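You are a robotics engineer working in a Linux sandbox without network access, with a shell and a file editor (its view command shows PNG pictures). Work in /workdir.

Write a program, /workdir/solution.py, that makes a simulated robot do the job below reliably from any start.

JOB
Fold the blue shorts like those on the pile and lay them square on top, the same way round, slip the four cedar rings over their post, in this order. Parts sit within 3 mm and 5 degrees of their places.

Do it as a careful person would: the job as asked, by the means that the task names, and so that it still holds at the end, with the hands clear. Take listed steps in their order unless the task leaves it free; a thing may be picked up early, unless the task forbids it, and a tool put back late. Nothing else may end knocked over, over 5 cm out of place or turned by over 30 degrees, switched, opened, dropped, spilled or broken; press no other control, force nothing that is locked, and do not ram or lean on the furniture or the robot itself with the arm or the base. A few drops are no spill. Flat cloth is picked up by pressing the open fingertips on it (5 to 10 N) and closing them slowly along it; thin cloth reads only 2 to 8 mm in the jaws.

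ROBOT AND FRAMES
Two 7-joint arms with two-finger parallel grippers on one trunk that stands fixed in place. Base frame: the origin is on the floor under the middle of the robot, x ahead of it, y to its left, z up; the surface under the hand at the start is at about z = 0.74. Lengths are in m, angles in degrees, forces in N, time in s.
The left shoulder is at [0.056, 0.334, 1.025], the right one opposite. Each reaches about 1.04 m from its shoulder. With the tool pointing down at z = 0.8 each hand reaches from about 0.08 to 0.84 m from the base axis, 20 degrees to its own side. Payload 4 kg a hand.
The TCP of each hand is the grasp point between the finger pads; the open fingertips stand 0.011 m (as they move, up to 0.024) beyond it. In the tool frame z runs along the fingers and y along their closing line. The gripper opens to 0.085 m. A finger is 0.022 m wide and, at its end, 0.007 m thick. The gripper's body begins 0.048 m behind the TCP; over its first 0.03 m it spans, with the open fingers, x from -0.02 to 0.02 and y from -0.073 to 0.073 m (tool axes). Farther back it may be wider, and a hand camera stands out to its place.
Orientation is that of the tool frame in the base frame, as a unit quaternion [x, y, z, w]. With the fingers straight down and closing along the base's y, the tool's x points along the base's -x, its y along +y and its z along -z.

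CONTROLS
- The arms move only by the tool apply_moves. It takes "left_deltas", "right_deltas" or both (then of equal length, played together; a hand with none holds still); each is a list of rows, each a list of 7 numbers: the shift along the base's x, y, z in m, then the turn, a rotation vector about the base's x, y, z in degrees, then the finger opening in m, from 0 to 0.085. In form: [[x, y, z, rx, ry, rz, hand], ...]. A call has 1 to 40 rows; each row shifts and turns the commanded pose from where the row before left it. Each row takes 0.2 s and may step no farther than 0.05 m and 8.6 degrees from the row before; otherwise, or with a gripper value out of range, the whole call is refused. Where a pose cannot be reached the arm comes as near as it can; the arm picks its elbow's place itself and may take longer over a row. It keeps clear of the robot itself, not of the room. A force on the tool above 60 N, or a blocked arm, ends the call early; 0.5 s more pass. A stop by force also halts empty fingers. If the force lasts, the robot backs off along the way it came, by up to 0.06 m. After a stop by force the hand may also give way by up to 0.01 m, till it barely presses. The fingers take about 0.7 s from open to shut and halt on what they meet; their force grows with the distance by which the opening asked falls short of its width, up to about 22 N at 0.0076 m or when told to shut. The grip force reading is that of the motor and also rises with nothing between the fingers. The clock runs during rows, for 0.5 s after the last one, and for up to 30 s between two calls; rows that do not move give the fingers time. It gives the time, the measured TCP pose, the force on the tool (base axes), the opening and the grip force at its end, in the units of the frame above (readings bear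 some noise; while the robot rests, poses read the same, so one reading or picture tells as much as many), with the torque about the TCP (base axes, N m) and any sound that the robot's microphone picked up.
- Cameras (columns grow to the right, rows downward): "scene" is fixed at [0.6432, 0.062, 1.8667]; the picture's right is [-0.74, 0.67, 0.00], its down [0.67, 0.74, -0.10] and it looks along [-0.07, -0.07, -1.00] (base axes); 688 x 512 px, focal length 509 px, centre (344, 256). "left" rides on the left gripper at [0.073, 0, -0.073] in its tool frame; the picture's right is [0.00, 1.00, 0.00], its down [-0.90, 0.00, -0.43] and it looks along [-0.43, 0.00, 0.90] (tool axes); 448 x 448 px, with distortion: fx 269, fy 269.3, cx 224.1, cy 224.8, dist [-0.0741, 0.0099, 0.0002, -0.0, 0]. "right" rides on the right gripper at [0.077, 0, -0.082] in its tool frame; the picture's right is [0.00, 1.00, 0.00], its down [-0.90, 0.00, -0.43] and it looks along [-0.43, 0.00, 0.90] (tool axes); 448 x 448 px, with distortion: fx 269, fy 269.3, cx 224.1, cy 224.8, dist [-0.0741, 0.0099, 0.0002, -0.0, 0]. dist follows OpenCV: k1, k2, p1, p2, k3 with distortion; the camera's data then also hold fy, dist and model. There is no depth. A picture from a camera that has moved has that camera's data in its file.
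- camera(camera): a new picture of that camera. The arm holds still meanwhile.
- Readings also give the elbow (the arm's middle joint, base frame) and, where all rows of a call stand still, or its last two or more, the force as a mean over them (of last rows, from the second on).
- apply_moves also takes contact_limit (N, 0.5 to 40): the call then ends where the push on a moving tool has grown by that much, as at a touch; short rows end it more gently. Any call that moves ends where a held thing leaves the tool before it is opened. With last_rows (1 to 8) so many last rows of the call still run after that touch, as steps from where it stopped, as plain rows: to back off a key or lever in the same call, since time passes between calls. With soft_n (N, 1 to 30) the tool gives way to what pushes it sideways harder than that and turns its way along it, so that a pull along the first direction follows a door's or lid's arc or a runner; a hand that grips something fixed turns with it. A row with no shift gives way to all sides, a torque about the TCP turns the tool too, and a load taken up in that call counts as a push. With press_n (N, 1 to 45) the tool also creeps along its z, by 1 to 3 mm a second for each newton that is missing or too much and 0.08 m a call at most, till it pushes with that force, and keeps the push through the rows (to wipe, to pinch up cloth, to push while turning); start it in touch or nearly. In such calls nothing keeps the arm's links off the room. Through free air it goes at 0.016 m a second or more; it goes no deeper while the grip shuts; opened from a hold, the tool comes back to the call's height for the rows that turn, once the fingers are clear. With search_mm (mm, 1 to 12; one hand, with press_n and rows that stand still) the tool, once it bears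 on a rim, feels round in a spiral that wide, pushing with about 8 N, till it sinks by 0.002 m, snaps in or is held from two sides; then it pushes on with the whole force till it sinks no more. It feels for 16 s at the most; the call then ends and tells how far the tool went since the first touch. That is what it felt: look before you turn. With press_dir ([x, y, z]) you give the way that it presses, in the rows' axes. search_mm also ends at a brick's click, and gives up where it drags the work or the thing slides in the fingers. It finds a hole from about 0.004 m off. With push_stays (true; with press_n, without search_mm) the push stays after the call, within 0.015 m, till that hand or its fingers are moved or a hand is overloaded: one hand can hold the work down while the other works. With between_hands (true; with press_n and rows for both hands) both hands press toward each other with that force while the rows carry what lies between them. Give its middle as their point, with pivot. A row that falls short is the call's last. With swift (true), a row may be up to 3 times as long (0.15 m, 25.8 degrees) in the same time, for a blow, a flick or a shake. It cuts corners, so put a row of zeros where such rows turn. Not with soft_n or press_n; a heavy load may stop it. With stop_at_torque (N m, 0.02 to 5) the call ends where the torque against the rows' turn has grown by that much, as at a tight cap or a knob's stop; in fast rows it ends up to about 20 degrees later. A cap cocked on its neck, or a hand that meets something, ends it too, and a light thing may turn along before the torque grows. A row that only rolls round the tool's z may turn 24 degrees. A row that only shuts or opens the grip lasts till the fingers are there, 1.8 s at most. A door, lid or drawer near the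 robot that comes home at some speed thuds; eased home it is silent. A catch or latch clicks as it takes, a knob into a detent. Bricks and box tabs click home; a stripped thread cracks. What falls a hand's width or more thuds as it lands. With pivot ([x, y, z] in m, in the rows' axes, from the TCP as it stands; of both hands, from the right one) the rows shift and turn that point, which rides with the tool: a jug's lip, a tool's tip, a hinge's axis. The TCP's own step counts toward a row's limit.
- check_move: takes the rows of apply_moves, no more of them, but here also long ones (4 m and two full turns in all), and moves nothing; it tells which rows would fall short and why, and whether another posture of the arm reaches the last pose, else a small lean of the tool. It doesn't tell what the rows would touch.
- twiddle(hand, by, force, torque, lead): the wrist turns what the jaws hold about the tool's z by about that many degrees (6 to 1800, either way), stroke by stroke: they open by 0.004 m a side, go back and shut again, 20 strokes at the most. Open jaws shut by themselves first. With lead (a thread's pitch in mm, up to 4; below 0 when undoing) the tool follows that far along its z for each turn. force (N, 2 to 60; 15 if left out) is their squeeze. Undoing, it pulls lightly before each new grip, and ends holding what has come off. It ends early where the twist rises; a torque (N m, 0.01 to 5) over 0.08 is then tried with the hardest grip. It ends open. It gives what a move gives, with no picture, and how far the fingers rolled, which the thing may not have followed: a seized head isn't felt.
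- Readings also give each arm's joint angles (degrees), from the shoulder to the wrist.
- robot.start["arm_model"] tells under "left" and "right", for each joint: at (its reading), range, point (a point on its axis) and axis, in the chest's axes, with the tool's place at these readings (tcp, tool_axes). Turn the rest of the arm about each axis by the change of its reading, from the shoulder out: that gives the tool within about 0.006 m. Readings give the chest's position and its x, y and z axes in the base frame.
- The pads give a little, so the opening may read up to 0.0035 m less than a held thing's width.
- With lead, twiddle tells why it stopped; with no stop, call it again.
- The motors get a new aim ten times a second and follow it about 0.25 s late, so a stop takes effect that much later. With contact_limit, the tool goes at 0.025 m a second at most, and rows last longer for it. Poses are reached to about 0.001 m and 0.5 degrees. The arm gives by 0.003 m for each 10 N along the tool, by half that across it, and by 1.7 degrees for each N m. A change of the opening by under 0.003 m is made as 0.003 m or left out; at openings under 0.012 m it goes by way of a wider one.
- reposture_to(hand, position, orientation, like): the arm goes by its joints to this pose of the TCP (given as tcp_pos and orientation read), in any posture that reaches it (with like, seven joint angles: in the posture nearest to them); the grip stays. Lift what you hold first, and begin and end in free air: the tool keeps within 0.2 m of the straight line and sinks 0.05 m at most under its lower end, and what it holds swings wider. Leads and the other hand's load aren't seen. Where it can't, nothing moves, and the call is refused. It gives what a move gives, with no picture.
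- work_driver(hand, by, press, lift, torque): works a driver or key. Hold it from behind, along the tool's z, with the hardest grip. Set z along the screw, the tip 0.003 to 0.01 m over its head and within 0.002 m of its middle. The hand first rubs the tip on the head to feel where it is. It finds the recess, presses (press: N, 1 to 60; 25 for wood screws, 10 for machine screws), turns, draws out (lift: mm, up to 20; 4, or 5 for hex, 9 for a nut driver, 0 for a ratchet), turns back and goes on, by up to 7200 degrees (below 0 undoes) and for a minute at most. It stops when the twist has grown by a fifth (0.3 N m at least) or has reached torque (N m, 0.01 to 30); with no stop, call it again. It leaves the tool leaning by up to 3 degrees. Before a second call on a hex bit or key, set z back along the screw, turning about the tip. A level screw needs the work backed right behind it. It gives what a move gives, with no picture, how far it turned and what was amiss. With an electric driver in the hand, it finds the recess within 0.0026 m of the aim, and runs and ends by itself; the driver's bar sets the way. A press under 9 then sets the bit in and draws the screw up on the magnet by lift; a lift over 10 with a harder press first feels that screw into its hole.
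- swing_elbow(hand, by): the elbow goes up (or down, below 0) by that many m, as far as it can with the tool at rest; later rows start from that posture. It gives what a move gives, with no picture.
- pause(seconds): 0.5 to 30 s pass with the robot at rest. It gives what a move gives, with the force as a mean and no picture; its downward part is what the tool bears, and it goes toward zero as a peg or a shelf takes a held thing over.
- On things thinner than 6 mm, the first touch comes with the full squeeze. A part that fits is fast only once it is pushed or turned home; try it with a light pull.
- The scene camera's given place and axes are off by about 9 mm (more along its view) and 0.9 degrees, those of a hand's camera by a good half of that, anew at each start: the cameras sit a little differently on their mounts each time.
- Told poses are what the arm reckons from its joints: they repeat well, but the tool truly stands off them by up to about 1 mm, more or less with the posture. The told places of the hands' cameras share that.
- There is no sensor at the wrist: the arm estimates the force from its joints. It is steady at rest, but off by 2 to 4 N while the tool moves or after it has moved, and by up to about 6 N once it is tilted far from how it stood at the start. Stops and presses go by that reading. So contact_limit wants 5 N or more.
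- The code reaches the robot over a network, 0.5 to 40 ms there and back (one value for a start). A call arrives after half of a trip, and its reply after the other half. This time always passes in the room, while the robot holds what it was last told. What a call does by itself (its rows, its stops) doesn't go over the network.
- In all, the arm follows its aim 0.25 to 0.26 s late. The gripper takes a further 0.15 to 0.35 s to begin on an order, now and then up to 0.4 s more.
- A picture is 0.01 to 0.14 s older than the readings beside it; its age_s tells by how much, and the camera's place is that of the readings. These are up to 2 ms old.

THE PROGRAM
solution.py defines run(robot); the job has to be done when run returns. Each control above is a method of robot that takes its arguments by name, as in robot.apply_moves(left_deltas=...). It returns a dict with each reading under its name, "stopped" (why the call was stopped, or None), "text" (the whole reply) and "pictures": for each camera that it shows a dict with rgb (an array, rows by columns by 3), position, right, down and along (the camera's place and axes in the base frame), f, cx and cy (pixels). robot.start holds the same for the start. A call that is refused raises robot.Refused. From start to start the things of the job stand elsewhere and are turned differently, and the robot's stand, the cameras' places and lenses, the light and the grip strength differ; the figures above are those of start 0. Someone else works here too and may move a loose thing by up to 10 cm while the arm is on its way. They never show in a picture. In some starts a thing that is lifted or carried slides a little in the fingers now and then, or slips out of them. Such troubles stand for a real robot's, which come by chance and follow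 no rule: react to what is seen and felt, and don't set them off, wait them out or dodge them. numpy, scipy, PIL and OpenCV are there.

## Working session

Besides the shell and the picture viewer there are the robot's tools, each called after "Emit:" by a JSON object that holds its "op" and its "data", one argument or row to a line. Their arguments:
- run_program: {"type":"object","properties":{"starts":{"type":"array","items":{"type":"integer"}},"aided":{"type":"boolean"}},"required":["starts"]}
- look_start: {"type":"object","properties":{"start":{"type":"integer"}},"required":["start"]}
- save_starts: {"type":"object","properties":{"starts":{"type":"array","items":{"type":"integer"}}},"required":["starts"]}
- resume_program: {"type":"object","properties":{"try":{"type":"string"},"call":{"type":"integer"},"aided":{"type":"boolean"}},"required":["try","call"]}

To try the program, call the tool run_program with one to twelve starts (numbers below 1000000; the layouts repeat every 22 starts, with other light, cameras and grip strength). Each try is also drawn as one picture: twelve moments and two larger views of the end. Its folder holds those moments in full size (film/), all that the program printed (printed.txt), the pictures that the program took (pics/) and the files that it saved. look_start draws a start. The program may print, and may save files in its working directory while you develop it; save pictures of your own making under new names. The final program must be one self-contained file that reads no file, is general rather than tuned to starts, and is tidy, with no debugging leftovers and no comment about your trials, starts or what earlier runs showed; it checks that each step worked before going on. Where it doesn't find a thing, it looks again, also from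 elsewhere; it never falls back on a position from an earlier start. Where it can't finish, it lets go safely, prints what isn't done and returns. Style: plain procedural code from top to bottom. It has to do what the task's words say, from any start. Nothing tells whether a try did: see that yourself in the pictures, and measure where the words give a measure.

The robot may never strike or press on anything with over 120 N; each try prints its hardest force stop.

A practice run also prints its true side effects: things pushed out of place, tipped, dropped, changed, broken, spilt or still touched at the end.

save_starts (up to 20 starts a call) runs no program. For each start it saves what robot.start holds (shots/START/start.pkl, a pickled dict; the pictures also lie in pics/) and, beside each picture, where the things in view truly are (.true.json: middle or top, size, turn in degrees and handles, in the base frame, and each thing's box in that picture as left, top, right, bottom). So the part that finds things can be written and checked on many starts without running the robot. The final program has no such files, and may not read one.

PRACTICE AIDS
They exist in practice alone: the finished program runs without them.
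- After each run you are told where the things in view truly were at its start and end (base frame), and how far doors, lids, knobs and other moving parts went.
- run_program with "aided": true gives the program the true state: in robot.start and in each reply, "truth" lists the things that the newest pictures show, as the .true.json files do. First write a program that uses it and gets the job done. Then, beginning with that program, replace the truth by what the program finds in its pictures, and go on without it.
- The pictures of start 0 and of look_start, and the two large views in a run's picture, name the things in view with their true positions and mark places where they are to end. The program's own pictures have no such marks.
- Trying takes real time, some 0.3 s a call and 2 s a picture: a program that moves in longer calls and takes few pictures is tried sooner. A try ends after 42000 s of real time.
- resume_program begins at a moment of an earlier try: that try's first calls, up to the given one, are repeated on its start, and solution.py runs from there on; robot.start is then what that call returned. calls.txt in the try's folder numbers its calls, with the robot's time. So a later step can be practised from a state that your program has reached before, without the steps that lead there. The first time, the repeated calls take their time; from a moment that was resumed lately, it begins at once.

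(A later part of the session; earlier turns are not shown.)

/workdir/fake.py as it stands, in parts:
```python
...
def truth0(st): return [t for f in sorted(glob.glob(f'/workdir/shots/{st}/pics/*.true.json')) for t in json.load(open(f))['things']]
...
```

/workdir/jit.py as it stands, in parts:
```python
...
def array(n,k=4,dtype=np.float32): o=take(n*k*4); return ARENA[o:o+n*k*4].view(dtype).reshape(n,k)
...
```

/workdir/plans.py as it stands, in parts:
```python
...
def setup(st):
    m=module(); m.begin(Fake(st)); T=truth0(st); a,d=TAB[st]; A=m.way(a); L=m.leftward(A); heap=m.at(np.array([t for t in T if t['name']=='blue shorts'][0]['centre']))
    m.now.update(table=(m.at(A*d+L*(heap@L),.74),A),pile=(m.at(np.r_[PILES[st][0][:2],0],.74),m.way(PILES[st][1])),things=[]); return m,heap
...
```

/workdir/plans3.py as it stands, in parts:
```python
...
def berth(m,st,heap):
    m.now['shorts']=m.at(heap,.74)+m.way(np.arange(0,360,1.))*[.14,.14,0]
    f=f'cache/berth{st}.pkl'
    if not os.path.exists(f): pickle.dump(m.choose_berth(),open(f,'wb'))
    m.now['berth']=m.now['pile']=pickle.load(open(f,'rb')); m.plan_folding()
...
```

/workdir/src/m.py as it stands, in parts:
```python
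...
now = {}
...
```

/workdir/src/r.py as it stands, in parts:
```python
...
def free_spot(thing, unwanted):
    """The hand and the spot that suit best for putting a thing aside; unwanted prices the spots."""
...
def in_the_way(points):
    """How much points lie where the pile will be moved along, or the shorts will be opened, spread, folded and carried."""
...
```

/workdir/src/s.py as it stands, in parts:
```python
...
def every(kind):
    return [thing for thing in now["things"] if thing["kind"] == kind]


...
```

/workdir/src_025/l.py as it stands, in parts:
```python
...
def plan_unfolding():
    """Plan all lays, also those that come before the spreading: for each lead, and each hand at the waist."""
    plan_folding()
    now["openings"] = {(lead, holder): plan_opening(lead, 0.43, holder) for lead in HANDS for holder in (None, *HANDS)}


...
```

```bash
cd /workdir; cat src/l.py src/b.py src/z.py; cat plans.py plans3.py; cat all.sh
```

```text
# ---------------------------------------------------------------- planning two-handed moves

def on_berth(points, margin):
    return on_pile(points, margin, now["berth"])


def behind_trunk(hand, p):
    """How far points lie where the arm would have to reach through the robot's own trunk."""
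    d = p - shoulder(hand)
    return over(-0.27 * SIDE[hand] * d[..., 1], d[..., 0])


def strain(hand, p, closing=None):
    """How far points on the table are beyond the easy reach of fingers that close along a direction."""
    d = at(p - shoulder(hand))
    along = 0 if closing is None else dot(d, closing)
    across = np.sqrt(over(dot(d, d), along ** 2))
    return over(np.sqrt(along ** 2 + over(across, 0.26) ** 2 + 0.008), 0.70) + over(0.34, span(d, 0)) + behind_trunk(hand, p)


def least_lean(hand, p, closing=None):
    """The fingers' direction at points where the tool closes level along a direction and leans as little as it can."""
    d = p - shoulder(hand)
    aside = 0 * d if closing is None else dot(d, closing)[..., None] * closing
    far = np.linalg.norm(d - aside, axis=-1, keepdims=True)
    short = (dot(d, d)[..., None] + WRIST ** 2 - 0.72 ** 2) / (2 * WRIST * far)
    lean = np.clip(np.arcsin(np.clip(d[..., 2:] / far, -1, 1)) + np.arcsin(np.clip(short, -1, 1)), 0, 1.6)
    return np.sin(lean) * unit(at(d - aside)) - np.cos(lean) * UP


def crowding(places, fingers=None):
    """How much too close the arms come with the hands at these places and their fingers in these directions."""
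    limbs = []
    for hand in HANDS:
        tcp = places[hand] - shoulder(hand)
        wrist = tcp - WRIST * (fingers[hand] if fingers else least_lean(hand, places[hand]))
        elbow = elbow_for(wrist)
        points = [tcp + part * (wrist - tcp) for part in (0.12, 0.4, 0.7, 1)] + [(wrist + elbow) / 2, elbow, elbow / 2, 0 * elbow]
        limbs.append((shoulder(hand) + np.stack(points, -2)).astype(np.float32))
    radii = np.float32([0.075, 0.085] + [0.095] * 6)
    apart = np.linalg.norm(limbs[0][..., :, None, :] - limbs[1][..., None, :, :], axis=-1) - radii - radii[:, None]
    return over(0, apart.min((-1, -2))) + over(places["right"][..., 1], places["left"][..., 1])


def taking_cost(a, b):
    """The cost of taking the cloth at point a with the left hand and at b with the right one."""
    cost = 6 * crowding({"left": at(a, TABLE + 0.06), "right": at(b, TABLE + 0.06)})
    for hand, p in zip(HANDS, (a, b)):
        cost = cost + 8 * (strain(hand, p) + off_table(p, 0.03) + on_pile(p, 0.03)) + 0.4 * over(span(p, shoulder(hand)), 0.84)
    return cost


def plan_lay(lead, width, length, breadth, then):
    """The best way to lay down cloth that hangs from both hands, with lead on the left as they go forward.

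    Returns the cost, the point between the hands at the end, and the direction of travel. The cloth trails by length
    and reaches out by breadth to each side; then(point) prices what is to be done with it next.
    """
    depth, along, angle = np.meshgrid(np.arange(0.03, 0.6, 0.02), np.arange(-0.46, 0.6, 0.02), np.arange(0, 360, 7.5))
    place, forward = on_table(depth.ravel(), along.ravel()), way(angle.ravel())
    sides = {lead: width / 2, other(lead): -width / 2}

    def point(back, side, height=0.0):
        return place - back * forward + side * leftward(forward) + height * UP

    cost = 0
    for hand, side in sides.items():
        start, end = point(length, side), point(0, side)
        far, depth = span(start, shoulder(hand)), dot(start - now["table"][0], now["table"][1])
        cost += 8 * (strain(hand, end) + off_table(end, -0.07) + over(depth, 0.61) + over(0.36, far) + behind_trunk(hand, start))
        cost += 5 * over(far, 1.0) + 0.5 * over(span(point(length + 0.08, side), shoulder(hand)), 1.0)
        cost += 0.1 * over(span(end, shoulder(hand)), 0.7) + 0.5 * (off_table(end, 0.05) + on_berth(end, 0.06))
    for back in np.linspace(0, length, 4):
        for side, weight in ((-1, 0.3), (-0.65, 2), (0, 3), (0.65, 2), (1, 0.3)):
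            p = point(back, side * (width / 2 + (breadth - width / 2) * min(0.3 + 1.3 * back / length, 1)))
            cost += weight * off_table(p, 0.02) + 0.03 * off_table(p, 0.08) + (0.4 if side else 5) * on_berth(p, 0.06)
    for thing in now["things"]:
        cost += 3 * depth_in(thing["place"], place, forward, (-length - 0.1, 0.12), (-breadth - 0.07, breadth + 0.07))
    keep = np.argsort(cost)[:9000]
    place, forward, cost = place[keep], forward[keep], cost[keep]
    cost += then(point)
    for part in (0, 0.5, 1):
        cost += 1.5 * crowding({hand: point(part * length, side, part * length + 0.03) for hand, side in sides.items()})
    return cost.min(), place[cost.argmin()], forward[cost.argmin()]


def crossing_cost(left, right):
    """The cost of taking the halved shorts at both ends of their cross fold."""
    across = unit(right - left)
    places = {"left": at(left + 0.03 * across, TABLE + 0.03), "right": at(right - 0.04 * across, TABLE + 0.03)}
    fingers = {hand: unit(least_lean(hand, places[hand], across) + 0.15 * SIDE[hand] * across) for hand in HANDS}
    cost = 4 * crowding(places, fingers)
    for hand, p in places.items():
        roll, far = abs(wrap(heading(across) + 90 - outward(hand, p))), span(p, shoulder(hand))
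        cost += 8 * strain(hand, p - 0.05 * SIDE[hand] * across, across) + 0.4 * over(far, 0.72)
        cost += 0.002 * over(roll, 70)
    return cost


def plan_halving(lead):
    """Lay the shorts hanging from their middle line, hems in the lead hand, where they can be taken and put on the pile."""
    def then(point):
        rim = [point(*p) for p in ((0, -0.245), (0.18, -0.225), (0.24, 0.02), (0.245, 0.255), (0, 0.23), (0, 0))]
        return crossing_cost(point(0, 0.005), point(0.24, 0.03)) + sum(3 * (off_table(p, 0.02) + on_berth(p, 0.05)) for p in rim)

    return plan_lay(lead, 0.42, 0.25, 0.24, then)


def halving_cost(lead, middle, hems):
    """The cost of taking the flat shorts by the hems with the lead hand, and by the waist's middle with the other."""
    down = unit(hems - middle)
    places = {lead: at(hems, TABLE + 0.03), other(lead): at(middle + 0.03 * down, TABLE + 0.03)}
    closings = {lead: leftward(down), other(lead): down}
    cost = 4 * crowding(places, {hand: least_lean(hand, places[hand], closings[hand]) for hand in HANDS})
    return cost + sum(8 * strain(h, places[h], closings[h]) + 0.4 * over(span(places[h], shoulder(h)), 0.72) for h in HANDS)


def plan_spreading(lead, line=None):
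    """Lay the shorts hanging from their waist where they can be halved next. The hands' line now has this heading."""
    def then(point):
        cost = np.minimum(*(halving_cost(hand, point(-0.02, 0), point(0.42, 0)) + now["halving"][hand][0] for hand in HANDS))
        cost += 6 * (off_table(point(0, 0), 0.06) + off_table(point(0.45, 0), 0.09) + on_berth(point(0.45, 0), 0.1))
        return cost + (0 if line is None else 0.0006 * abs(wrap(heading(SIDE[lead] * (point(0, 1) - point(0, 0))) - line)))

    return plan_lay(lead, 0.30, 0.44, 0.29, then)


def plan_opening(lead, width, holder):
    """Lay the shorts hanging from two corners so that their waist can be taken and spread next.

    If they hang from a side seam, the waistband trails from the hand named as holder; else it lies aslant at the far end.
    """
    side = 1 if holder == lead else -1
    waist = ((0.335, side * (width / 2 + 0.03)), (0, side * width / 2))[::side] if holder else ((0.36, -0.02), (0.17, 0.23))

    def then(point):
        ends = [point(*end) for end in waist]
        return np.minimum(*(0.6 * taking_cost(*ends[::SIDE[hand]]) + now["spreading"][hand][0] for hand in HANDS))

    return plan_lay(lead, width, 0.42, max(0.23, width / 2 + 0.05), then)


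def plan_folding():
    """Plan where the shorts are halved and spread, for each hand as the lead. Returns the least cost."""
    now["halving"] = {hand: plan_halving(hand) for hand in HANDS}
    now["spreading"] = {hand: plan_spreading(hand) for hand in HANDS}
    return min(plan[0] for plan in now["spreading"].values())


def plan_unfolding():
    """Plan all lays, also those that come before the spreading: for each lead, and each hand at the waist."""
    plan_folding()
    now["openings"] = {(lead, holder): plan_opening(lead, 0.43, holder) for lead in HANDS for holder in (None, *HANDS)}


def part_way(pose, goal, part):
    """The pile's pose when it has gone this part of the way to a goal."""
    ahead = way(heading(pose[1]) + part * wrap(heading(goal[1]) - heading(pose[1])))
    middle = (1 - part) * placed(PILE_MIDDLE, *pose) + part * placed(PILE_MIDDLE, *goal)
    return middle - placed(PILE_MIDDLE, 0, ahead), ahead


def barred(goal):
    """Whether the shorts lie in the pile's way to a goal."""
    return np.any([on_pile(now["shorts"][::15, None], 0.03, part_way(now["pile"], goal, part)) for part in (0.5, 1)], (0, 1))


def stacking_cost(pose):
    """The cost of laying the shorts on the pile with both hands, if the pile lay so."""
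    cost = 0
    for hand, right in zip(HANDS, (0.06, 0.22)):
        start, end = placed((0.32, right), *pose), placed((0.015, right), *pose)
        cost += 8 * (strain(hand, end) + over(0.42, span(end, shoulder(hand))) + over(dot(start - now["table"][0], now["table"][1]), 0.61))
        cost += 8 * (over(span(start, shoulder(hand)), 1.0) + behind_trunk(hand, start))
        cost += 0.004 * over(abs(wrap(heading(pose[1]) - outward(hand, end))), 90)
    return cost


def choose_berth():
    """The pose for the pile in which both hands reach over it and there is room to fold the shorts beside it."""
    start, shifts = now["pile"], np.arange(-0.5, 0.5, 0.02)
    depth, along, roll = (values.ravel() for values in np.meshgrid(shifts, shifts, np.arange(-90, 91, 7.5)))
    middle, ahead = placed(PILE_MIDDLE, *start) + on_table(depth, along) - on_table(0, 0), way(heading(start[1]) + roll)
    goal, far = (middle - placed(PILE_MIDDLE, 0, ahead), ahead), np.hypot(depth, along)
    cost = stacking_cost(goal) + 0.1 * (far > 0.01) + 0.6 * far + 0.0025 * abs(roll) + 0.002 * over(abs(roll), 200 * far)
    cost += 8 * np.minimum(*(over(span(middle, shoulder(hand)), 0.88) for hand in HANDS))
    cost += sum(16 * off_table(placed(corner, *goal), 0.015) for corner in PILE[[0, 1, 7, 9]])
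    cost += 0.2 * barred(goal)
    options = []
    for lane in shifts[1::2]:
        k = np.argmin(cost + (abs(along - lane) > 0.001) * 9)
        if cost[k] < cost.min() + 0.5:
            now["berth"] = goal[0][k], goal[1][k]
            options.append((cost[k] + plan_folding(), now["berth"]))
    return min(options, key=lambda option: option[0])[1]


# ---------------------------------------------------------------- moving the pile

def look_at_pile(height=0.5):
    return look(placed(PILE_MIDDLE, *now["pile"]), height, now["height"], pile=True)


def find_pile(view):
    """Note where a view shows the pile, even if the shorts touch it. False if its outline does not fit."""
    if view:
        headings = heading(now["pile"][1]) + np.array([-20, 0, 20])
        origin, ahead, apart, _ = fit_shape(view, now["outline"], headings, placed(PILE_MIDDLE, *now["pile"]))
        if np.median(apart) < 0.008:
            now["pile"] = origin, ahead
            return True
    return False


def pile_offset(goal):
    """The shift of the pile's middle and the turn that lead to a goal."""
    return placed(PILE_MIDDLE, *goal) - placed(PILE_MIDDLE, *now["pile"]), wrap(heading(goal[1]) - heading(now["pile"][1]))


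def pile_error(goal):
    shift, roll = pile_offset(goal)
    return np.hypot(span(shift, 0), 0.003 * roll)


def drag(goal):
    """Press the open fingertips on the bare pile and draw it toward a pose."""
    shift, roll = pile_offset(goal)
    part = min(1, 30 / max(abs(roll), 1))
    start = at(placed(PILE_MIDDLE, *now["pile"]), TABLE + PILE_HEIGHT)
    hand = nearest(start, start + part * shift)
    closing = outward(hand, start + 0.3 * part * shift) + 90 - 0.3 * part * roll
    poses = []
    for k in np.linspace(0, part, 4):
        rotation = level(hand, start + k * shift + 0.03 * UP, way(closing + 1.2 * k * roll))
        poses.append((start + k * shift - tip_offset(rotation, 0.08), rotation, 0.08, 3))
    p, rotation = poses[0][:2]
    rest(other(hand))
    travel(hand, p + 0.1 * UP, reaching(hand, p + 0.1 * UP, rotation))
    go(hand, p + 0.015 * UP, rotation, 0.08)
    go(hand, p - 0.006 * UP, contact_limit=6)
    sunk = (position(hand) - p)[2] * UP
    move({hand: [(q + sunk, *others) for q, *others in poses[:1] + poses]}, step=0.015, press_n=26, press_dir=[0, 0, -1])
    rise(hand)
    now["pile"] = part_way(now["pile"], goal, part)
    return True


def prodding(hand, start, end, normal):
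    """A rotation in which the shut fingertips push the pile's side while the rest of the hand stays clear of it. Or None."""
    out = outward(hand, end)
    for lean in range(0, 65, 8):
        for skew in (0, -25, 25):
            for camera in (way(out), normal, -normal):
                rotation = frame(turn(way(out + skew - 90), lean).apply(-UP), camera)
                offset = tip_offset(rotation, 0)
                body = rotation.apply(hand_corners(0)[4:]) - offset
                if ((body[:, 2] > np.where(body @ normal > -0.005, 0.06, 0.004)).all() and abs(wrap(yaw_of(rotation) - out)) < 140
                        and all(slack(hand, p - offset, rotation) > 0 for p in (start, end))):
                    return rotation
    return None


def work_left(goal, shift, roll):
    """How much pushing these offsets from a goal need. What lies too far out is hard to bring back, and turning drives it out."""
    middle = placed(PILE_MIDDLE, *goal)
    arm = at(middle - shoulder(nearest(middle)))
    beyond = over(-dot(shift, unit(arm)) + 0.0006 * abs(roll) + 0.15 * abs(dot(shift, leftward(unit(arm)))), 0)
    return np.hypot(span(shift, 0), 0.003 * roll) + 2 * beyond * (span(arm, 0) > 0.64)


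def plan_pushes(goal):
    """Straight pushes on the pile's sides, the best first: the work left, start, end, the side's normal, the pile's new pose."""
    side, part, slant = (values.ravel() for values in np.meshgrid(range(4), np.linspace(0, 1, 11), (-20, -10, 0, 10, 20)))
    first, last = (placed(PILE_SIDES[side, k], *now["pile"]) for k in (0, 1))
    start, normal = first + part[:, None] * (last - first), -leftward(unit(last - first))
    along, arm = way(heading(normal) + slant), start - placed(PILE_MIDDLE, *now["pile"])
    shift, roll = pile_offset(goal)
    turned, slips, ends = 0 * part, 0 * part, []
    for length in np.arange(0.004, 0.17, 0.004):
        lever = span(arm, 0)[:, None] * way(heading(arm) + turned)
        spin = np.cross(lever, along)[:, 2] / (PILE_GYRATION ** 2 + dot(arm, arm))
        slips += 0.0002 * over(abs(wrap(heading(along - spin[:, None] * leftward(lever)) - heading(normal) - turned)), 25)
        turned = turned + np.degrees(0.004 * spin)
        moved = length * along + arm - span(arm, 0)[:, None] * way(heading(arm) + turned)
        work = np.maximum(*(work_left(goal, shift - k * moved, roll - k * turned) for k in (1, 1.15)))
        ends.append((work + slips + 0.1 * length, length + 0 * part, turned, *moved.T))
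    ends = np.array(ends)
    works, lengths, turned, *moved = ends[ends[:, 0].argmin(0), :, range(len(part))].T
    for k in np.argsort(works):
        ahead = way(heading(now["pile"][1]) + turned[k])
        origin = start[k] - arm[k] + np.transpose(moved)[k] - placed(PILE_MIDDLE, 0, ahead)
        yield works[k], start[k] - 0.035 * along[k], start[k] + (lengths[k] - 0.008) * along[k], normal[k], (origin, ahead)


def push(goal):
    """Give the pile the best push toward a pose that a hand can make."""
    obstacles = np.vstack([now["shorts"], *(thing["place"] for thing in now["things"])])
    for work, start, end, normal, pose in plan_pushes(goal):
        worthwhile = work < work_left(goal, *pile_offset(goal)) - 0.002 and (span(obstacles, start - 0.03 * normal) > 0.07).all()
        for hand in sorted(HANDS, key=lambda hand: span(end, shoulder(hand))) if worthwhile else []:
            rotation = prodding(hand, start, end, normal)
            if rotation is not None:
                start, end = (at(p, TABLE + 0.005) - tip_offset(rotation, 0) for p in (start, end))
                rest(other(hand))
                hover(hand, start, rotation)
                go(hand, start + 0.06 * UP, rotation, 0.0)
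                if move({hand: [(start, None, None, 2), (end, None, None, int(span(start, end) / 0.02) + 1)]}):
                    now["pile"] = pose
                back = position(hand) + 0.02 * unit(start - end)
                move({hand: [(back,), (back + 0.06 * UP, reaching(hand, back + 0.06 * UP, rotation))]})
                return True
    return False


def move_pile(goal, tolerance, bare):
    """Bring the pile to a pose, looking after each stroke.

    Pushing it from the side keeps its layers together. It is only drawn while it is bare, where no push would do.
    """
    for attempt in range(12):
        before, middle, shift = now["pile"], placed(PILE_MIDDLE, *now["pile"]), pile_offset(goal)[0]
        inward = span(middle, shoulder(nearest(middle))) - span(middle + shift, shoulder(nearest(middle)))
        strokes = [drag] if bare and inward > 0.06 else [push] + [drag] * int(bare and span(shift, 0) > 0.04)
        if pile_error(goal) < tolerance or not any(stroke(goal) for stroke in strokes):
            break
        if not any(find_pile(look_at_pile(height)) for height in (0.5, 0.58)) or pile_error(before) < 0.002:
            break
    return pile_error(goal) < 0.045


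# ---------------------------------------------------------------- the job

def run(robot):
    begin(robot)
    if not survey():
        print("Not done: the shorts, the pile, the post or the rings were not found; nothing was moved.")
    else:
        place = now["pile"]
        make_room()
        if not fold_shorts():
            print("Not done: the shorts do not lie folded on the pile.")
        if not move_pile(place, 0.007, False):
            print("Not done: the pile is not back in its place.")
        if not return_post():
            print("Not done: the post is not back in its place.")
        if not thread_rings():
            print("Not done: not all four rings are on the post.")
    for hand in HANDS:
        rise(hand)
    for hand in HANDS:
        rest(hand)
import sys,numpy as np,cv2,pickle,time
from fake import module,truth0,Fake
from world import TAB,PILES
from multiprocessing import Pool
FLAT=np.array([(0,-.178),(.04,-.185),(.26,-.27),(.46,-.285),(.46,-.03),(.28,0),(.46,.03),(.46,.285),(.26,.27),(.04,.185),(0,.178)])
def setup(st):
    m=module(); m.begin(Fake(st)); T=truth0(st); a,d=TAB[st]; A=m.way(a); L=m.leftward(A); heap=m.at(np.array([t for t in T if t['name']=='blue shorts'][0]['centre']))
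    m.now.update(table=(m.at(A*d+L*(heap@L),.74),A),pile=(m.at(np.r_[PILES[st][0][:2],0],.74),m.way(PILES[st][1])),things=[]); return m,heap
def job(st):
    m,heap=setup(st); im=np.full((270,330,3),255,np.uint8); S=170; t=time.time()
    px=lambda P: np.round(np.c_[165-np.atleast_2d(P)[:,1]*S,245-np.atleast_2d(P)[:,0]*S]).astype(np.int32)
    def poly(P,c): cv2.polylines(im,[px(P)],True,c,1,cv2.LINE_AA)
    poly(np.array([m.on_table(u,v) for u,v in ((0,-.8),(0,.8),(.72,.8),(.72,-.8))]),(0,0,0)); poly(m.placed(m.PILE,*m.now['pile']),(200,0,0))
    for h in m.HANDS: cv2.circle(im,tuple(px(m.shoulder(h))[0]),int(.95*S),(200,200,200)); cv2.circle(im,tuple(px(m.shoulder(h))[0]),3,(0,0,0),-1)
    m.now['shorts']=m.at(heap,.74)+m.way(np.arange(0,360,1.))*[.14,.14,0]+np.outer(m.way(np.arange(0,360,1.))@m.leftward(m.now['table'][1]),m.leftward(m.now['table'][1]))*.025; poly(m.now['shorts'],(150,150,150))
    home=m.now['pile']; B=m.now['berth']=m.now['pile']=m.choose_berth(); m.plan_folding(); H=m.now['halving']; Sp=m.now['spreading']; Op={h:m.plan_opening(h,.45) for h in m.HANDS}
    c,p,f=min(Sp.values(),key=lambda x:x[0]); poly(m.placed(FLAT,p,-f),(0,150,0))
    lead=min(m.HANDS,key=lambda h:m.halving_cost(h,p+.02*f,p-.42*f)+H[h][0]); hc=m.halving_cost(lead,p+.02*f,p-.42*f); c,p,f=H[lead]; a=m.way(m.heading(f)-90+6); strip=m.placed(m.HALVED,p+.027*m.leftward(a),a); poly(strip,(0,0,255)); poly(m.placed(m.PILE,*B),(255,150,0))
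    cv2.putText(im,f"{st} hems {lead}",(5,15),0,.5,(0,0,0))
    return im,' | '.join([f'{st:2d}']+[f"{n} "+' '.join(f"{h[0]}{D[h][0]:.2f}" for h in D) for n,D in (('half',H),('spread',Sp),('open',Op))])+f" | hgrip {hc:.2f} cross {m.crossing_cost(p,p-.24*m.leftward(a)*-1*-1):.2f} stack {m.stacking_cost(B):.2f} move {m.span(m.placed(m.PILE_MIDDLE,*B),m.placed(m.PILE_MIDDLE,*home)):.2f} {m.wrap(m.heading(B[1])-PILES[st][1]):.0f} cpu {time.time()-t:.1f}"
if __name__=='__main__':
  with Pool(2) as p: R=p.map(job,map(int,sys.argv[1:]))
  ims=[r[0] for r in R]; print(*[r[1] for r in R],sep='\n')
  while len(ims)%4: ims.append(ims[0]*0+255)
  cv2.imwrite('v/a.png',np.vstack([np.hstack(ims[k:k+4]) for k in range(0,len(ims),4)]))
from plans import *
import os
def berth(m,st,heap):
    m.now['shorts']=m.at(heap,.74)+m.way(np.arange(0,360,1.))*[.14,.14,0]
    f=f'cache/berth{st}.pkl'
    if not os.path.exists(f): pickle.dump(m.choose_berth(),open(f,'wb'))
    m.now['berth']=m.now['pile']=pickle.load(open(f,'rb')); m.plan_folding()
def job(st):
    m,heap=setup(st); berth(m,st,heap); H=m.now['halving']; Sp=m.now['spreading']; ims=[]; out=[]
    for L in m.HANDS:
        im=np.full((230,260,3),255,np.uint8); S=150; a0=TAB[st][0]
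        px=lambda P: np.round(np.c_[130+a0-np.atleast_2d(P)[:,1]*S,215-np.atleast_2d(P)[:,0]*S]).astype(np.int32)
        def poly(P,c): cv2.polylines(im,[px(P)],True,c,1,cv2.LINE_AA)
        poly(np.array([m.on_table(u,v) for u,v in ((0,-.8),(0,.8),(.72,.8),(.72,-.8))]),(0,0,0)); poly(m.placed(m.PILE,*m.now['pile']),(255,150,0))
        for h in m.HANDS: cv2.circle(im,tuple(px(m.shoulder(h))[0]),int(.95*S),(200,200,200)); cv2.circle(im,tuple(px(m.shoulder(h))[0]),3,(0,0,0),-1)
        c,p,f=Sp[L]; poly(m.placed(FLAT,p,-f),(0,150,0))
        lead=min(m.HANDS,key=lambda h:m.halving_cost(h,p+.02*f,p-.42*f)+H[h][0]); hc=m.halving_cost(lead,p+.02*f,p-.42*f)
        far=[round(float(m.span(p-b*f+(.15 if h==L else -.15)*m.leftward(f),m.shoulder(h))),2) for h in m.HANDS for b in (.44,0)]
        ways={lead:m.grip_way(lead,p-.42*f,m.leftward(f),.085),m.other(lead):m.grip_way(m.other(lead),p+.02*f,-f,.07,.05,2)}
        out.append(f"{st} {L} cost {c:.2f} h{m.heading(f):.0f} hems {lead} hgrip {hc:.2f} half {H[lead][0]:.2f} far {far} ok {m.manageable(ways)} leans {[round(m.lean_of(ways[h][0][0][1])) for h in m.HANDS]}")
        c,p,f=H[lead]; a=m.way(m.heading(f)-90+6); poly(m.placed(m.HALVED,p+.027*m.leftward(a),a),(0,0,255))
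        c,p,f=m.plan_opening(m.other(L),.45); poly(m.placed(np.array([(0,.225),(0,-.225),(-.42,-.1),(-.42,.1)]),p,f),(200,0,200))
        cv2.putText(im,f"{st} {L}",(5,15),0,.5,(0,0,0)); ims.append(im)
    return ims,out
if __name__=='__main__':
  with Pool(2) as p: R=p.map(job,map(int,sys.argv[1:]),1)
  ims=sum((r[0] for r in R),[]); print(*sum((r[1] for r in R),[]),sep='\n')
  while len(ims)%6: ims.append(ims[0]*0+255)
  cv2.imwrite('v/a.png',np.vstack([np.hstack(ims[k:k+6]) for k in range(0,len(ims),6)]))
#!/bin/bash
cd /workdir; ./mk.sh src/m.py src/p.py src/c.py src/s.py src/r.py src/l.py src/b.py src/f.py src/z.py "$@"
```

```bash
cd /workdir; export OMP_NUM_THREADS=1; cat src/c.py src/s.py; ./all.sh src/d.py src/v2.py; time python pb2.py 0 2 5 8
```

```text
# ---------------------------------------------------------------- seeing the cloth

def sample(view, name, points):
    cells = np.atleast_2d((points[..., :2] - view["points"][0, 0, :2]) / CELL).astype(np.float32)
    return cv2.remap(view[name].astype(np.float32), cells[..., 1], cells[..., 0], cv2.INTER_LINEAR,
                     borderMode=cv2.BORDER_REPLICATE).reshape(points.shape[:-1])


def evenly(points, step):
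    """Evenly spaced points round a closed line."""
    points = np.vstack([points, points[:1]])
    run = np.r_[0, np.cumsum(np.linalg.norm(np.diff(points, axis=0), axis=1))]
    return np.stack([np.interp(np.arange(0, run[-1], step), run, column) for column in points.T], 1)


def read_cloth(points, rgb, part):
    """What later steps want to know of a piece of cloth; its edge runs anticlockwise."""
    contour = max(cv2.findContours(part.astype(np.uint8), cv2.RETR_EXTERNAL, cv2.CHAIN_APPROX_NONE)[0], key=len)
    mask = cv2.fillPoly(np.zeros(part.shape, np.uint8), [contour], 1)
    edge = gaussian_filter1d(points[contour[:, 0, 1], contour[:, 0, 0]], 1, axis=0, mode="wrap")
    edge = edge if np.cross(edge, np.roll(edge, -1, 0))[:, 2].sum() > 0 else edge[::-1]
    distance = cv2.distanceTransform(1 - mask, cv2.DIST_L2, 5) - cv2.distanceTransform(mask, cv2.DIST_L2, 5)
    return dict(points=points, rgb=rgb, mask=mask, edge=evenly(edge, CELL), middle=points[mask > 0].mean(0),
                area=mask.sum() * CELL ** 2, distance=cv2.GaussianBlur(distance, (0, 0), 1) * CELL,
                shade=np.log(cv2.GaussianBlur(rgb.sum(-1), (0, 0), 0.5) + 20))


def look(centre, height=0.55, thickness=0.005, pile=False):
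    """The cloth near a point, pieced together from as many pictures as it needs. The pile is left out unless asked for."""
    points = grid(at(centre, TABLE + thickness), 0.6, CELL)
    rgb, known, cloth = np.zeros(points.shape, np.float32), np.zeros(points.shape[:2], bool), np.zeros(points.shape[:2], bool)
    target = centre
    for attempt in range(5):
        picture = glance(nearest(target), at(target, TABLE), height)
        colour, seen = colours(picture, points)
        fresh = seen & ~known
        found = blue(colour) & blue(colours(picture, at(points, TABLE + 0.002))[0]) & (off_table(points, -0.03) == 0)
        if not pile:
            eye, _ = mounted(picture)
            behind = points + (eye - points) * (PILE_HEIGHT - thickness) / (eye[2] - TABLE - thickness)
            found &= (on_pile(points, 0.012) == 0) & (on_pile(behind, 0.012) == 0)
        overlap = seen & found & cloth
        colour *= np.median(rgb[overlap] / (colour[overlap] + 1), axis=0) if overlap.sum() > 200 else 1
        rgb[fresh], cloth[fresh], known = colour[fresh], found[fresh], known | seen
        parts = blobs(opened(cloth, 0.04 if pile else 0.004, CELL), 0.008 / CELL ** 2)
        if not parts:
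            return None
        part = parts[0]
        if pile:
            core = min(parts, key=lambda part: span(points[part], centre).min())
            part = opened(cloth, 0.004, CELL) & (cv2.dilate(core.astype(np.uint8), disk(0.02, CELL)) > 0)
        unseen = blobs((cv2.dilate(part.astype(np.uint8), disk(0.006, CELL)) > 0) & ~known, 20)
        if not unseen:
            break
        target = points[unseen[0]].mean(0)
    return read_cloth(points, rgb, part)


def placed(shape, origin, ahead):
    shape = np.asarray(shape)
    return origin + shape[..., :1] * ahead - shape[..., 1:] * leftward(ahead)


def fit_shape(view, shape, headings, middle=None):
    """Where an outline fits the cloth best: origin, direction, its distances from the cloth's edge, and the edge's from it."""
    rim = evenly(shape, 0.004)

    def misfit(pose):
        return np.hypot(sample(view, "distance", placed(rim, at(pose), way(pose[2]))), 0.003).sum()

    fits = []
    for angle in headings:
        pose = at((view["middle"] if middle is None else middle) - placed(rim, 0, way(angle)).mean(0), angle)
        simplex = pose + np.vstack([np.zeros(3), np.diag([0.015, 0.015, 8])])
        fits.append(minimize(misfit, pose, method="Nelder-Mead", options=dict(initial_simplex=simplex, xatol=0.02, fatol=1e-4)))
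    pose = min(fits, key=lambda fit: fit.fun).x
    origin, ahead = at(pose, TABLE), way(pose[2])
    apart = span(view["edge"][::3, None], placed(rim, origin, ahead))
    return origin, ahead, apart.min(0), apart.min(1)


def bends(edge, reach):
    """How sharply the edge turns at each point: above zero at corners, below in notches."""
    n = int(reach / CELL)
    before, after = edge - np.roll(edge, n, 0), np.roll(edge, -n, 0) - edge
    return np.degrees(np.arctan2(np.cross(before, after)[:, 2], dot(before, after)))


def inwards(edge):
    return unit(leftward(np.roll(edge, -12, 0) - np.roll(edge, 12, 0)))


def leave(view, start, direction):
    """Where a line from a point on the cloth leaves it."""
    line = start + np.arange(0, 0.6, 0.001)[:, None] * direction
    return line[np.argmax(sample(view, "distance", line) > 0)]


def stitching(view, points, across, width=0.005, depth=0.05):
    """How much each point looks like part of a thin dark line, with cloth equally bright on both sides."""
    middle = sample(view, "shade", points)
    a, b = (sample(view, "shade", points + side * width * across) for side in (1, -1))
    return np.clip((np.minimum(a, b) - middle - 0.1 * abs(a - b)) / depth, -0.3, 1) * (np.maximum(a, b) - middle < 0.38)


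def best_path(gain):
    """The rows and columns of the smooth path down a table of gains that has the greatest sum, and that sum."""
    total, came = np.zeros(gain.shape), np.zeros(gain.shape, int)
    for k in range(1, len(gain)):
        options = [0 * total[k], np.roll(total[k - 1], 1) - 0.4, total[k - 1], np.roll(total[k - 1], -1) - 0.4]
        came[k], total[k] = np.argmax(options, 0), np.max(options, 0) + gain[k]
    path = [np.unravel_index(total.argmax(), total.shape)]
    while came[path[-1]]:
        path.append((path[-1][0] - 1, (path[-1][1] + came[path[-1]] - 2) % gain.shape[1]))
    return tuple(np.transpose(path[::-1])), total.max()


def find_band(view):
    """Points along the waistband's seam, with the band on their left: a faint line runs 24 mm out, and an edge 40 mm out."""
    best, steps = (4, None), np.arange(-0.38, 0.38, CELL)
    for along in way(np.arange(0, 360, 15)):
        points = view["middle"] + steps[:, None, None] * along + steps[:, None] * leftward(along)
        inside, shade = sample(view, "distance", points) < -0.001, sample(view, "shade", points)
        seam, faint = (cv2.blur(stitching(view, points, leftward(along), *size) * inside, (1, 5)) for size in ((0.01, 0.08), (0.006, 0.03)))
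        step = np.clip(abs(np.roll(shade, 2, 1) - np.roll(shade, -2, 1)) / 0.12 - 0.7, 0, 1)
        faint, edge, broken = (np.roll(cv2.dilate(cv2.blur(sign, (1, 5)), np.ones((1, wide))), -out, 1)
                               for sign, wide, out in ((faint, 3, 12), (step, 5, 20), (step, 5, 9)))
        gain = seam * (0.3 + 0.35 * edge + 0.35 * faint) + 0.15 * (edge + faint) - 0.4 * broken - 0.38
        path, total = best_path((gain - ~(inside & np.roll(inside, -14, 1)))[::2])
        best = max(best, (total, points[::2][path]), key=lambda found: found[0])
    return None if best[1] is None else gaussian_filter1d(best[1], 2, axis=0, mode="nearest")


def find_middle_seam(view, band, along):
    """Where the middle seam meets the band (an index) and its direction, or None."""
    starts, options = np.stack([band, band + CELL * along], 1).reshape(-1, 1, 3), []
    for angle in np.arange(-111, -68, 1.5):
        down = way(heading(along) + angle).repeat(2, 0)[:, None]
        lines = starts + np.arange(0.012, 0.14, CELL)[:, None] * down
        beside = np.ptp([sample(view, "shade", lines + offset * leftward(down)) for offset in (-0.013, -0.007, 0.007, 0.013)], axis=0)
        scores = (stitching(view, lines, leftward(down), 0.006, 0.04) * np.clip(2.3 - beside / 0.08, 0, 1)).mean(1)
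        options.append((scores.max(), scores.argmax() // 2, down[scores.argmax(), 0]))
    score, k, down = max(options, key=lambda option: option[0])
    return (k, down) if score > 0.38 else None


def find_corners(view):
    """The corners of the outline: point, way inward, and how likely (up to 1) it is a flat, sewn corner, not a fold or a twist."""
    edge = view["edge"]
    sharp = gaussian_filter1d(bends(edge, 0.025), 2, mode="wrap")
    peaks = (sharp > 35) & (sharp >= np.max([np.roll(sharp, k) for k in range(-15, 16)], 0)) & (on_pile(edge, 0.03) == 0)
    smooth = gaussian_filter1d(edge, 3, axis=0, mode="wrap")
    inward = unit(leftward(np.roll(smooth, -5, 0) - np.roll(smooth, 5, 0)))[:, None]
    line = stitching(view, smooth[:, None] + np.arange(0.013, 0.029, 0.001)[:, None] * inward, inward)
    hem = gaussian_filter1d(line, 8, axis=0, mode="wrap").max(1)
    sewn = np.clip((np.maximum(np.roll(hem, 18), np.roll(hem, -18)) - 0.1) / 0.2, 0, 1) * (sharp > 50)
    sewn -= np.clip((bends(edge, 0.08) - 128) / 15, 0, 1.5)
    return [(edge[k], inwards(edge)[k], sewn[k]) for k in (np.flatnonzero(peaks) if peaks.sum() > 2 else range(0, len(edge), 60))]


def find_waist(view, corners):
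    """The visible waistband, its middle seam, and those of its ends that lie at the outline. Or None.

    Each end is a point to pinch and the direction to close along; sides tells how the side seams run from them.
    The band is whole if neither end is folded away. If one is tucked under, tucked has its pinch inside of the flap.
    """
    band = find_band(view)
    if band is None or len(band) < 22:
        return None
    along = unit(gaussian_filter1d(np.gradient(band, axis=0), 8, axis=0))
    run, seam, ends, sides = np.r_[0, np.cumsum(span(band[1:], band[:-1]))], find_middle_seam(view, band, along), [], []
    if seam and max(run[seam[0]], run[-1] - run[seam[0]]) > WAIST / 2 + 0.012:
        seam = None
    for k, inner, sense in ((0, 8, -1), (-1, -9, 1)):
        direction, out = sense * along[inner], leftward(along[inner])
        room = WAIST / 2 - abs(run[k] - run[seam[0]]) if seam else WAIST - run[-1]
        options = []
        for point, inward, _ in corners:
            beyond, aside = (point - band[k]) @ direction, (point - band[k]) @ out - 0.04
            in_line = abs(aside) < 0.04 + 0.35 * over(beyond, 0) and inward @ direction < 0.3
            joined = sample(view, "distance", np.linspace(band[inner] + 0.02 * out, point + 0.028 * inward, 20)).max() < 0
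            if -0.035 < beyond < min(room + 0.045, 0.15 if seam else 0.11) and in_line and joined:
                options.append((min(beyond, room) - 1.5 * abs(aside), point + 0.028 * inward, inward))
        beyond = (leave(view, band[inner] + 0.024 * out, direction) - band[k]) @ direction
        if beyond < 0.05:
            options.append((beyond + 0.01, band[k] + (beyond - 0.023) * direction + 0.021 * out, direction))
        if run[-1] > 0.27:
            options.append((-1, band[k] + min((WAIST - run[-1]) / 2 - 0.015, 0.025) * direction + 0.021 * out, direction))
        if options:
            ends.append(max(options, key=lambda option: option[0])[1:])
            if not seam or span(ends[-1][0], band[seam[0]]) > 0.13:
                sides.append((ends[-1][0], unit(0.25 * direction - out)))
    middle = band[seam[0]] if seam else np.mean([point for point, _ in ends] or band, 0)
    whole = len(ends) == 2 and all(0.122 < span(point, middle) < 0.2 for point, _ in ends)
    tucked = seam and len(ends) == 2 and not whole and span(ends[0][0], ends[1][0]) > 0.21 and [
        (point + 0.022 * unit(middle - point) * (span(point, middle) < 0.122), closing) for point, closing in ends]
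    return dict(band=band, ends=ends, sides=sides, whole=whole, tucked=tucked, seam=seam and (middle, seam[1]))


def roughness(view, a, b):
    """How much the cloth is creased or missing along a straight line."""
    line = np.linspace(a, b, int(span(a, b) / CELL))[8:-8]
    shade, outside = gaussian_filter1d(sample(view, "shade", line), 1.5), sample(view, "distance", line) > -0.004
    return np.minimum(over(abs(np.diff(shade)), 0.012), 0.04)[~outside[1:]].sum() + 0.012 * outside.sum()


def find_legs(view, middle, down):
    """The inner corners of both hems, left and right of the middle seam, if the legs lie flat. Or None."""
    edge = view["edge"]
    along, across = (edge - middle) @ down, (edge - middle) @ leftward(down)
    crotch = np.argmin(along + 2 * abs(across) + (along < 0.2))
    if along[crotch] > LENGTH - 0.03 or abs(across[crotch]) > 0.07:
        return None
    found = []
    for side in (1, -1):
        run = (crotch + side * np.arange(130)) % len(edge)
        corner = run[np.argmax(along[run] - side * across[run])]
        hem = unit(edge[(corner + side * 50) % len(edge)] - edge[corner])
        if not LENGTH - 0.06 < along[corner] < LENGTH + 0.03 or hem @ leftward(down) * side < 0.8:
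            return None
        found.append(edge[corner])
    apart = found[0] - found[1]
    return found if apart @ leftward(down) < 0.14 and abs(apart @ down) < 0.035 else None


# ---------------------------------------------------------------- the table and what is on it

def brightening(pictures, normal, offsets, along):
    """How strongly the pictures turn from dark to bright across a line, for each offset along its normal."""
    points = TABLE * UP + offsets[:, None, None] * normal + along[:, None] * leftward(normal)
    total = np.zeros(len(offsets))
    for picture in pictures:
        rgb, seen = colours(picture, points)
        shade = np.log(rgb.sum(-1) + 30)
        seen &= (rgb.max(-1) > 30) & ~blue(rgb)
        step = shade[4:] - shade[:-4]
        total[2:-2] += (np.sign(step) * np.clip(abs(step) - 0.15, 0, 0.5) * (seen[4:] & seen[:-4])).sum(1)
    return gaussian_filter1d(total, 1)


def find_table(first, later):
    """The middle of the table's front edge and the direction into the table. Its ends show only in later pictures."""
    offsets, angles = np.arange(0.3, 0.65, 0.004), np.arange(-70, 70.1, 1.0)
    scores = np.array([brightening(first, way(a), offsets, np.arange(-0.7, 0.7, 0.02)) for a in angles])
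    best = np.unravel_index(scores.argmax(), scores.shape)
    ahead, front = way(angles[best[0]]), offsets[best[1]]
    middles, depths = np.arange(-0.45, 0.45, 0.004), front + np.arange(0.02, TABLE_DEPTH, 0.02)
    right = brightening(first + later, leftward(ahead), middles - TABLE_LENGTH / 2, -depths)
    left = brightening(first + later, -leftward(ahead), -middles[::-1] - TABLE_LENGTH / 2, depths)[::-1]
    return at(front * ahead + bool(later) * middles[(left + right).argmax()] * leftward(ahead), TABLE), ahead


def on_table(depth, along):
    """The point so far into the table and so far to the left of its middle."""
    front, ahead = now["table"]
    return front + np.multiply.outer(depth, ahead) + np.multiply.outer(along, leftward(ahead))


def off_table(points, margin):
    """How far points lie outside the table top, shrunk by a margin."""
    front, ahead = now["table"]
    depth, along = dot(points - front, ahead), dot(points - front, leftward(ahead))
    return over(abs(depth - TABLE_DEPTH / 2), TABLE_DEPTH / 2 - margin) + over(abs(along), TABLE_LENGTH / 2 - margin)


def on_pile(points, margin, pose=None):
    return depth_in(points, *(pose or now["pile"]), (-margin, FOLDED_LENGTH + margin), (-FOLDED_WIDTH - margin, margin))


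def scan(depth=0.21, shift=0.0):
    """Pictures along the whole table."""
    pictures = []
    for along in (0.57, 0.19, -0.19, -0.57):
        target = on_table(depth, along + shift)
        hand = nearest(target)
        pictures.append(glance(hand, target, 0.52, np.clip(wrap(heading(now["table"][1]) - outward(hand, target)), -60, 60)))
    return pictures


def list_things(pictures):
    """The loose rings and the post in the pictures, each at the place given by the nearest of them."""
    things = []
    found = [wooden_things(picture, on_table(TABLE_DEPTH / 2, 0), 0.85) for picture in pictures]
    for kind in ("post", "ring"):
        seen = sorted(((span(p, picture["position"]), k, p) for k, picture in enumerate(pictures) for p in found[k][kind]),
                      key=lambda s: s[:2])
        for group in groups([s[2] for s in seen], 0.036):
            place = seen[group[0]][2]
            if all(span(place, t["place"]) > 0.07 for t in things if t["kind"] == "post"):
                things.append({"kind": kind, "place": place})
    return things


def every(kind):
    return [thing for thing in now["things"] if thing["kind"] == kind]


def find_things(pictures):
    """Find the post and the rings that are not yet on it, looking again from elsewhere while some are missing."""
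    for depth, shift in ((0.21, 0), (0.42, -0.1), (0.12, 0.15), (None, None)):
        now["things"] = list_things(pictures)
        if len(every("post")) == 1 and len(every("ring")) >= 4 - now["threaded"]:
            return True
        if depth:
            pictures += scan(depth, shift)
    return False


def find_blue(pictures):
    """The middles of the blue things on the table, the largest first."""
    points = grid(on_table(TABLE_DEPTH / 2, 0) + 0.015 * UP, 0.9, 0.006)
    votes = np.zeros(points.shape[:2])
    for picture in pictures:
        rgb, seen = colours(picture, points)
        votes += seen * np.where(blue(rgb), 1, -1.1)
    cloth = closed((votes > 0) & (off_table(points, 0) == 0), 0.006, 0.006).astype(np.uint8)
    parts = max((blobs(cv2.erode(cloth, disk(depth, 0.006)), 15) for depth in (0.03, 0.05, 0.07)), key=lambda parts: min(len(parts), 2))
    return [points[part].mean(0) for part in parts]


def survey():
    """Find the table, the rings, the post, the pile and the shorts, and calibrate both hands' cameras."""
    pictures = [dict(picture, camera=name, gap=OPEN) for name, picture in now["robot"].start["pictures"].items()]
    now.update(table=find_table(pictures, []), threaded=0)
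    views = scan()
    now["table"] = find_table(pictures, views)
    find_things(views)
    for hand in HANDS[::-1]:
        rings = sorted(every("ring"), key=lambda ring: abs(span(ring["place"], shoulder(hand)) - 0.55))
        if not any(calibrate(hand, ring["place"]) for ring in rings):
            return False
    now["table"] = find_table(pictures, views)
    find_things(views)
    places = find_blue(views)[:2]
    if len(places) < 2:
        places = find_blue(scan(0.4, 0.1))[:2]
    views = [view for view in (look(place, 0.45, PILE_HEIGHT - 0.004, pile=True) for place in places) if view]
    if len(views) < 2 or not every("post"):
        return False
    fits = [fit_shape(view, PILE, range(0, 360, 45)) for view in views]
    k = np.argmin([np.hstack(fit[2:]).max() for fit in fits])
    now.update(pile=fits[k][:2], outline=PILE, height=PILE_HEIGHT - 0.004, shorts=views[1 - k]["edge"])
    return np.percentile(np.hstack(fits[k][2:]), 90) < 0.015
 0 0.16  22 bar0 | D 8mm 4° | DP 4mm -0° | p0.60/0.00/0.00 r0.69/0.02/0.02 r0.78/0.04/0.04 r0.75/0.03/0.05 r0.67/0.01/0.05 p0.85/0.05/0.05 r0.60/0.03/0.05 r0.87/0.05/0.05 r0.92/0.06/0.17 r0.62/0.06/0.00 left 7.96
 2 0.26 -52 bar0 | PPP 3mm -7° | PP 7mm 4° | p0.53/0.00/0.00 r0.62/0.00/0.00 r0.58/0.00/0.00 r0.65/0.01/0.01 r0.70/0.04/0.02 p0.67/0.01/0.01 r0.69/0.02/0.02 r0.73/0.10/0.03 r0.77/0.03/0.03 r0.77/0.04/0.03 left 5.9
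 5 0.00  22 bar0 | PP- 16mm 17° | PP- 14mm 19° | p0.59/0.00/0.00 r0.71/0.03/0.02 r0.72/0.02/0.02 r0.45/0.00/0.03 p0.60/0.00/0.00 r0.80/0.04/0.13 r0.81/0.04/0.14 r0.69/0.02/0.19 p0.50/0.00/0.00 r0.89/0.06/0.40 left 5.77
 8 0.00  22 bar0 | PP- 23mm 19° | PPPPP- 25mm -2° | p0.58/0.00/0.00 r0.71/0.02/0.02 r0.89/0.06/0.06 r0.61/0.00/0.06 p0.85/0.06/0.06 r0.91/0.06/0.06 r0.72/0.04/0.06 r0.64/0.01/0.06 p0.83/0.06/0.06 r0.72/0.06/0.06 left 12.54/workdir/pb2.py:23: DeprecationWarning: Conversion of an array with ndim > 0 to a scalar is deprecated, and will error in future. Ensure you extract a single element from your array before performing this operation. (Deprecated NumPy 1.25.)
  return f"{st:2d} {m.span(mid(B),mid(home)):.2f} {m.wrap(m.heading(B[1])-m.heading(home[1])):3.0f} bar{int(m.barred(B))} | "+' | '.join(res)+' | '+' '.join(P)+f' left {max(left)}'
/workdir/pb2.py:23: DeprecationWarning: Conversion of an array with ndim > 0 to a scalar is deprecated, and will error in future. Ensure you extract a single element from your array before performing this operation. (Deprecated NumPy 1.25.)
  return f"{st:2d} {m.span(mid(B),mid(home)):.2f} {m.wrap(m.heading(B[1])-m.heading(home[1])):3.0f} bar{int(m.barred(B))} | "+' | '.join(res)+' | '+' '.join(P)+f' left {max(left)}'

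real	0m16.565s
user	0m27.529s
sys	0m0.680s
```

```bash
cd /workdir; export OMP_NUM_THREADS=1; cat > x7.py <<'E'
from plans import *
from plans3 import berth
st=0
m,heap=setup(st); m.log=lambda *a:0; home=m.now['pile']; berth(m,st,heap); B=m.now['berth']
m.now['pile']=home; m.plan_unfolding()
print(B, home)
T=truth0(st); m.now['things']=[dict(kind='post' if 'post' in t['name'] else 'ring',place=np.r_[t['centre'][:2],.7475]) for t in T if 'ring' in t['name']]
m.now['home']=m.every('post')[0]['place']
print(m.now['things'])
for t in m.now['things']:
    h,g=m.free_spot(t,m.in_the_way); print(t['kind'],t['place'],m.in_the_way(t['place']),h,g,m.in_the_way(g), m.in_the_way(np.array([g,g])))
import inspect; print(inspect.getsource(m.in_the_way))
E
python x7.py; cat src/v2.py | head -60
```

```text
(array([ 0.46468164, -0.3416564 ,  0.74      ]), array([0.98102548, 0.19387886, 0.        ])) (array([ 0.68131899, -0.25217337,  0.74      ]), array([ 0.98054359, -0.19630148, -0.        ]))
[{'kind': 'post', 'place': array([0.663 , 0.256 , 0.7475])}, {'kind': 'ring', 'place': array([0.472 , 0.262 , 0.7475])}, {'kind': 'ring', 'place': array([0.787 , 0.353 , 0.7475])}, {'kind': 'ring', 'place': array([ 0.578 , -0.149 ,  0.7475])}, {'kind': 'ring', 'place': array([ 0.522 , -0.428 ,  0.7475])}, {'kind': 'post', 'place': array([0.663 , 0.256 , 0.7475])}, {'kind': 'ring', 'place': array([0.472 , 0.262 , 0.7475])}, {'kind': 'ring', 'place': array([0.787 , 0.353 , 0.7475])}, {'kind': 'ring', 'place': array([ 0.578 , -0.149 ,  0.7475])}, {'kind': 'ring', 'place': array([ 0.522 , -0.428 ,  0.7475])}, {'kind': 'post', 'place': array([0.663 , 0.256 , 0.7475])}, {'kind': 'ring', 'place': array([0.472 , 0.262 , 0.7475])}, {'kind': 'ring', 'place': array([0.787 , 0.353 , 0.7475])}, {'kind': 'ring',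 'place': array([ 0.578 , -0.149 ,  0.7475])}, {'kind': 'ring', 'place': array([ 0.522 , -0.428 ,  0.7475])}]
post [0.663  0.256  0.7475] 7.95549437331868 left [0.56   0.656  0.7475] 0.0 [0. 0.]
ring [0.472  0.262  0.7475] 3.26329169675749 left [0.56   0.656  0.7475] 0.0 [0. 0.]
ring [0.787  0.353  0.7475] 4.333004030807705 left [0.58   0.656  0.7475] 0.0 [0. 0.]
ring [ 0.578  -0.149   0.7475] 5.806569741329236 left [0.56   0.656  0.7475] 0.0 [0. 0.]
ring [ 0.522  -0.428   0.7475] 3.4218492335664297 right [ 0.62   -0.704   0.7475] 0.0 [0. 0.]
post [0.663  0.256  0.7475] 7.95549437331868 left [0.56   0.656  0.7475] 0.0 [0. 0.]
ring [0.472  0.262  0.7475] 3.26329169675749 left [0.56   0.656  0.7475] 0.0 [0. 0.]
ring [0.787  0.353  0.7475] 4.333004030807705 left [0.58   0.656  0.7475] 0.0 [0. 0.]
ring [ 0.578  -0.149   0.7475] 5.806569741329236 left [0.56   0.656  0.7475] 0.0 [0. 0.]
ring [ 0.522  -0.428   0.7475] 3.4218492335664297 right [ 0.62   -0.704   0.7475] 0.0 [0. 0.]
post [0.663  0.256  0.7475] 7.95549437331868 left [0.56   0.656  0.7475] 0.0 [0. 0.]
ring [0.472  0.262  0.7475] 3.26329169675749 left [0.56   0.656  0.7475] 0.0 [0. 0.]
ring [0.787  0.353  0.7475] 4.333004030807705 left [0.58   0.656  0.7475] 0.0 [0. 0.]
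ring [ 0.578  -0.149   0.7475] 5.806569741329236 left [0.56   0.656  0.7475] 0.0 [0. 0.]
ring [ 0.522  -0.428   0.7475] 3.4218492335664297 right [ 0.62   -0.704   0.7475] 0.0 [0. 0.]
def in_the_way(points):
    """How much points lie where the pile will be moved along, or the shorts will be opened, spread, folded and carried."""
    deep = 20 * sum(on_pile(points, 0.09, part_way(now["pile"], now["berth"], part)) for part in (0, 0.5, 1))
    deep += 10 * over(0.3, span(points, now["shorts"].mean(0)))
    for plans, length, breadth, weight in (("spreading", 0.56, 0.38, 10), ("halving", 0.37, 0.33, 10), ("openings", 0.52, 0.36, 1.5)):
        for cost, place, forward in now[plans].values():
            if cost < min(plan[0] for plan in now[plans].values()) + 0.6:
                deep += weight * depth_in(points, place, forward, (-length, 0.14), (-breadth, breadth))
    return deep

CAP = 7200
_ln = lies_neatly
def lies_neatly(bare):
    ok = _ln(bare); log("NEAT", ok); log("TRUTH", now.get("true")); log("PILEPOSE", *now["pile"]); return ok
_po = plan_opening
def plan_opening(*a):
    r = _po(*a); log("OPENING", *a, r); return r
```

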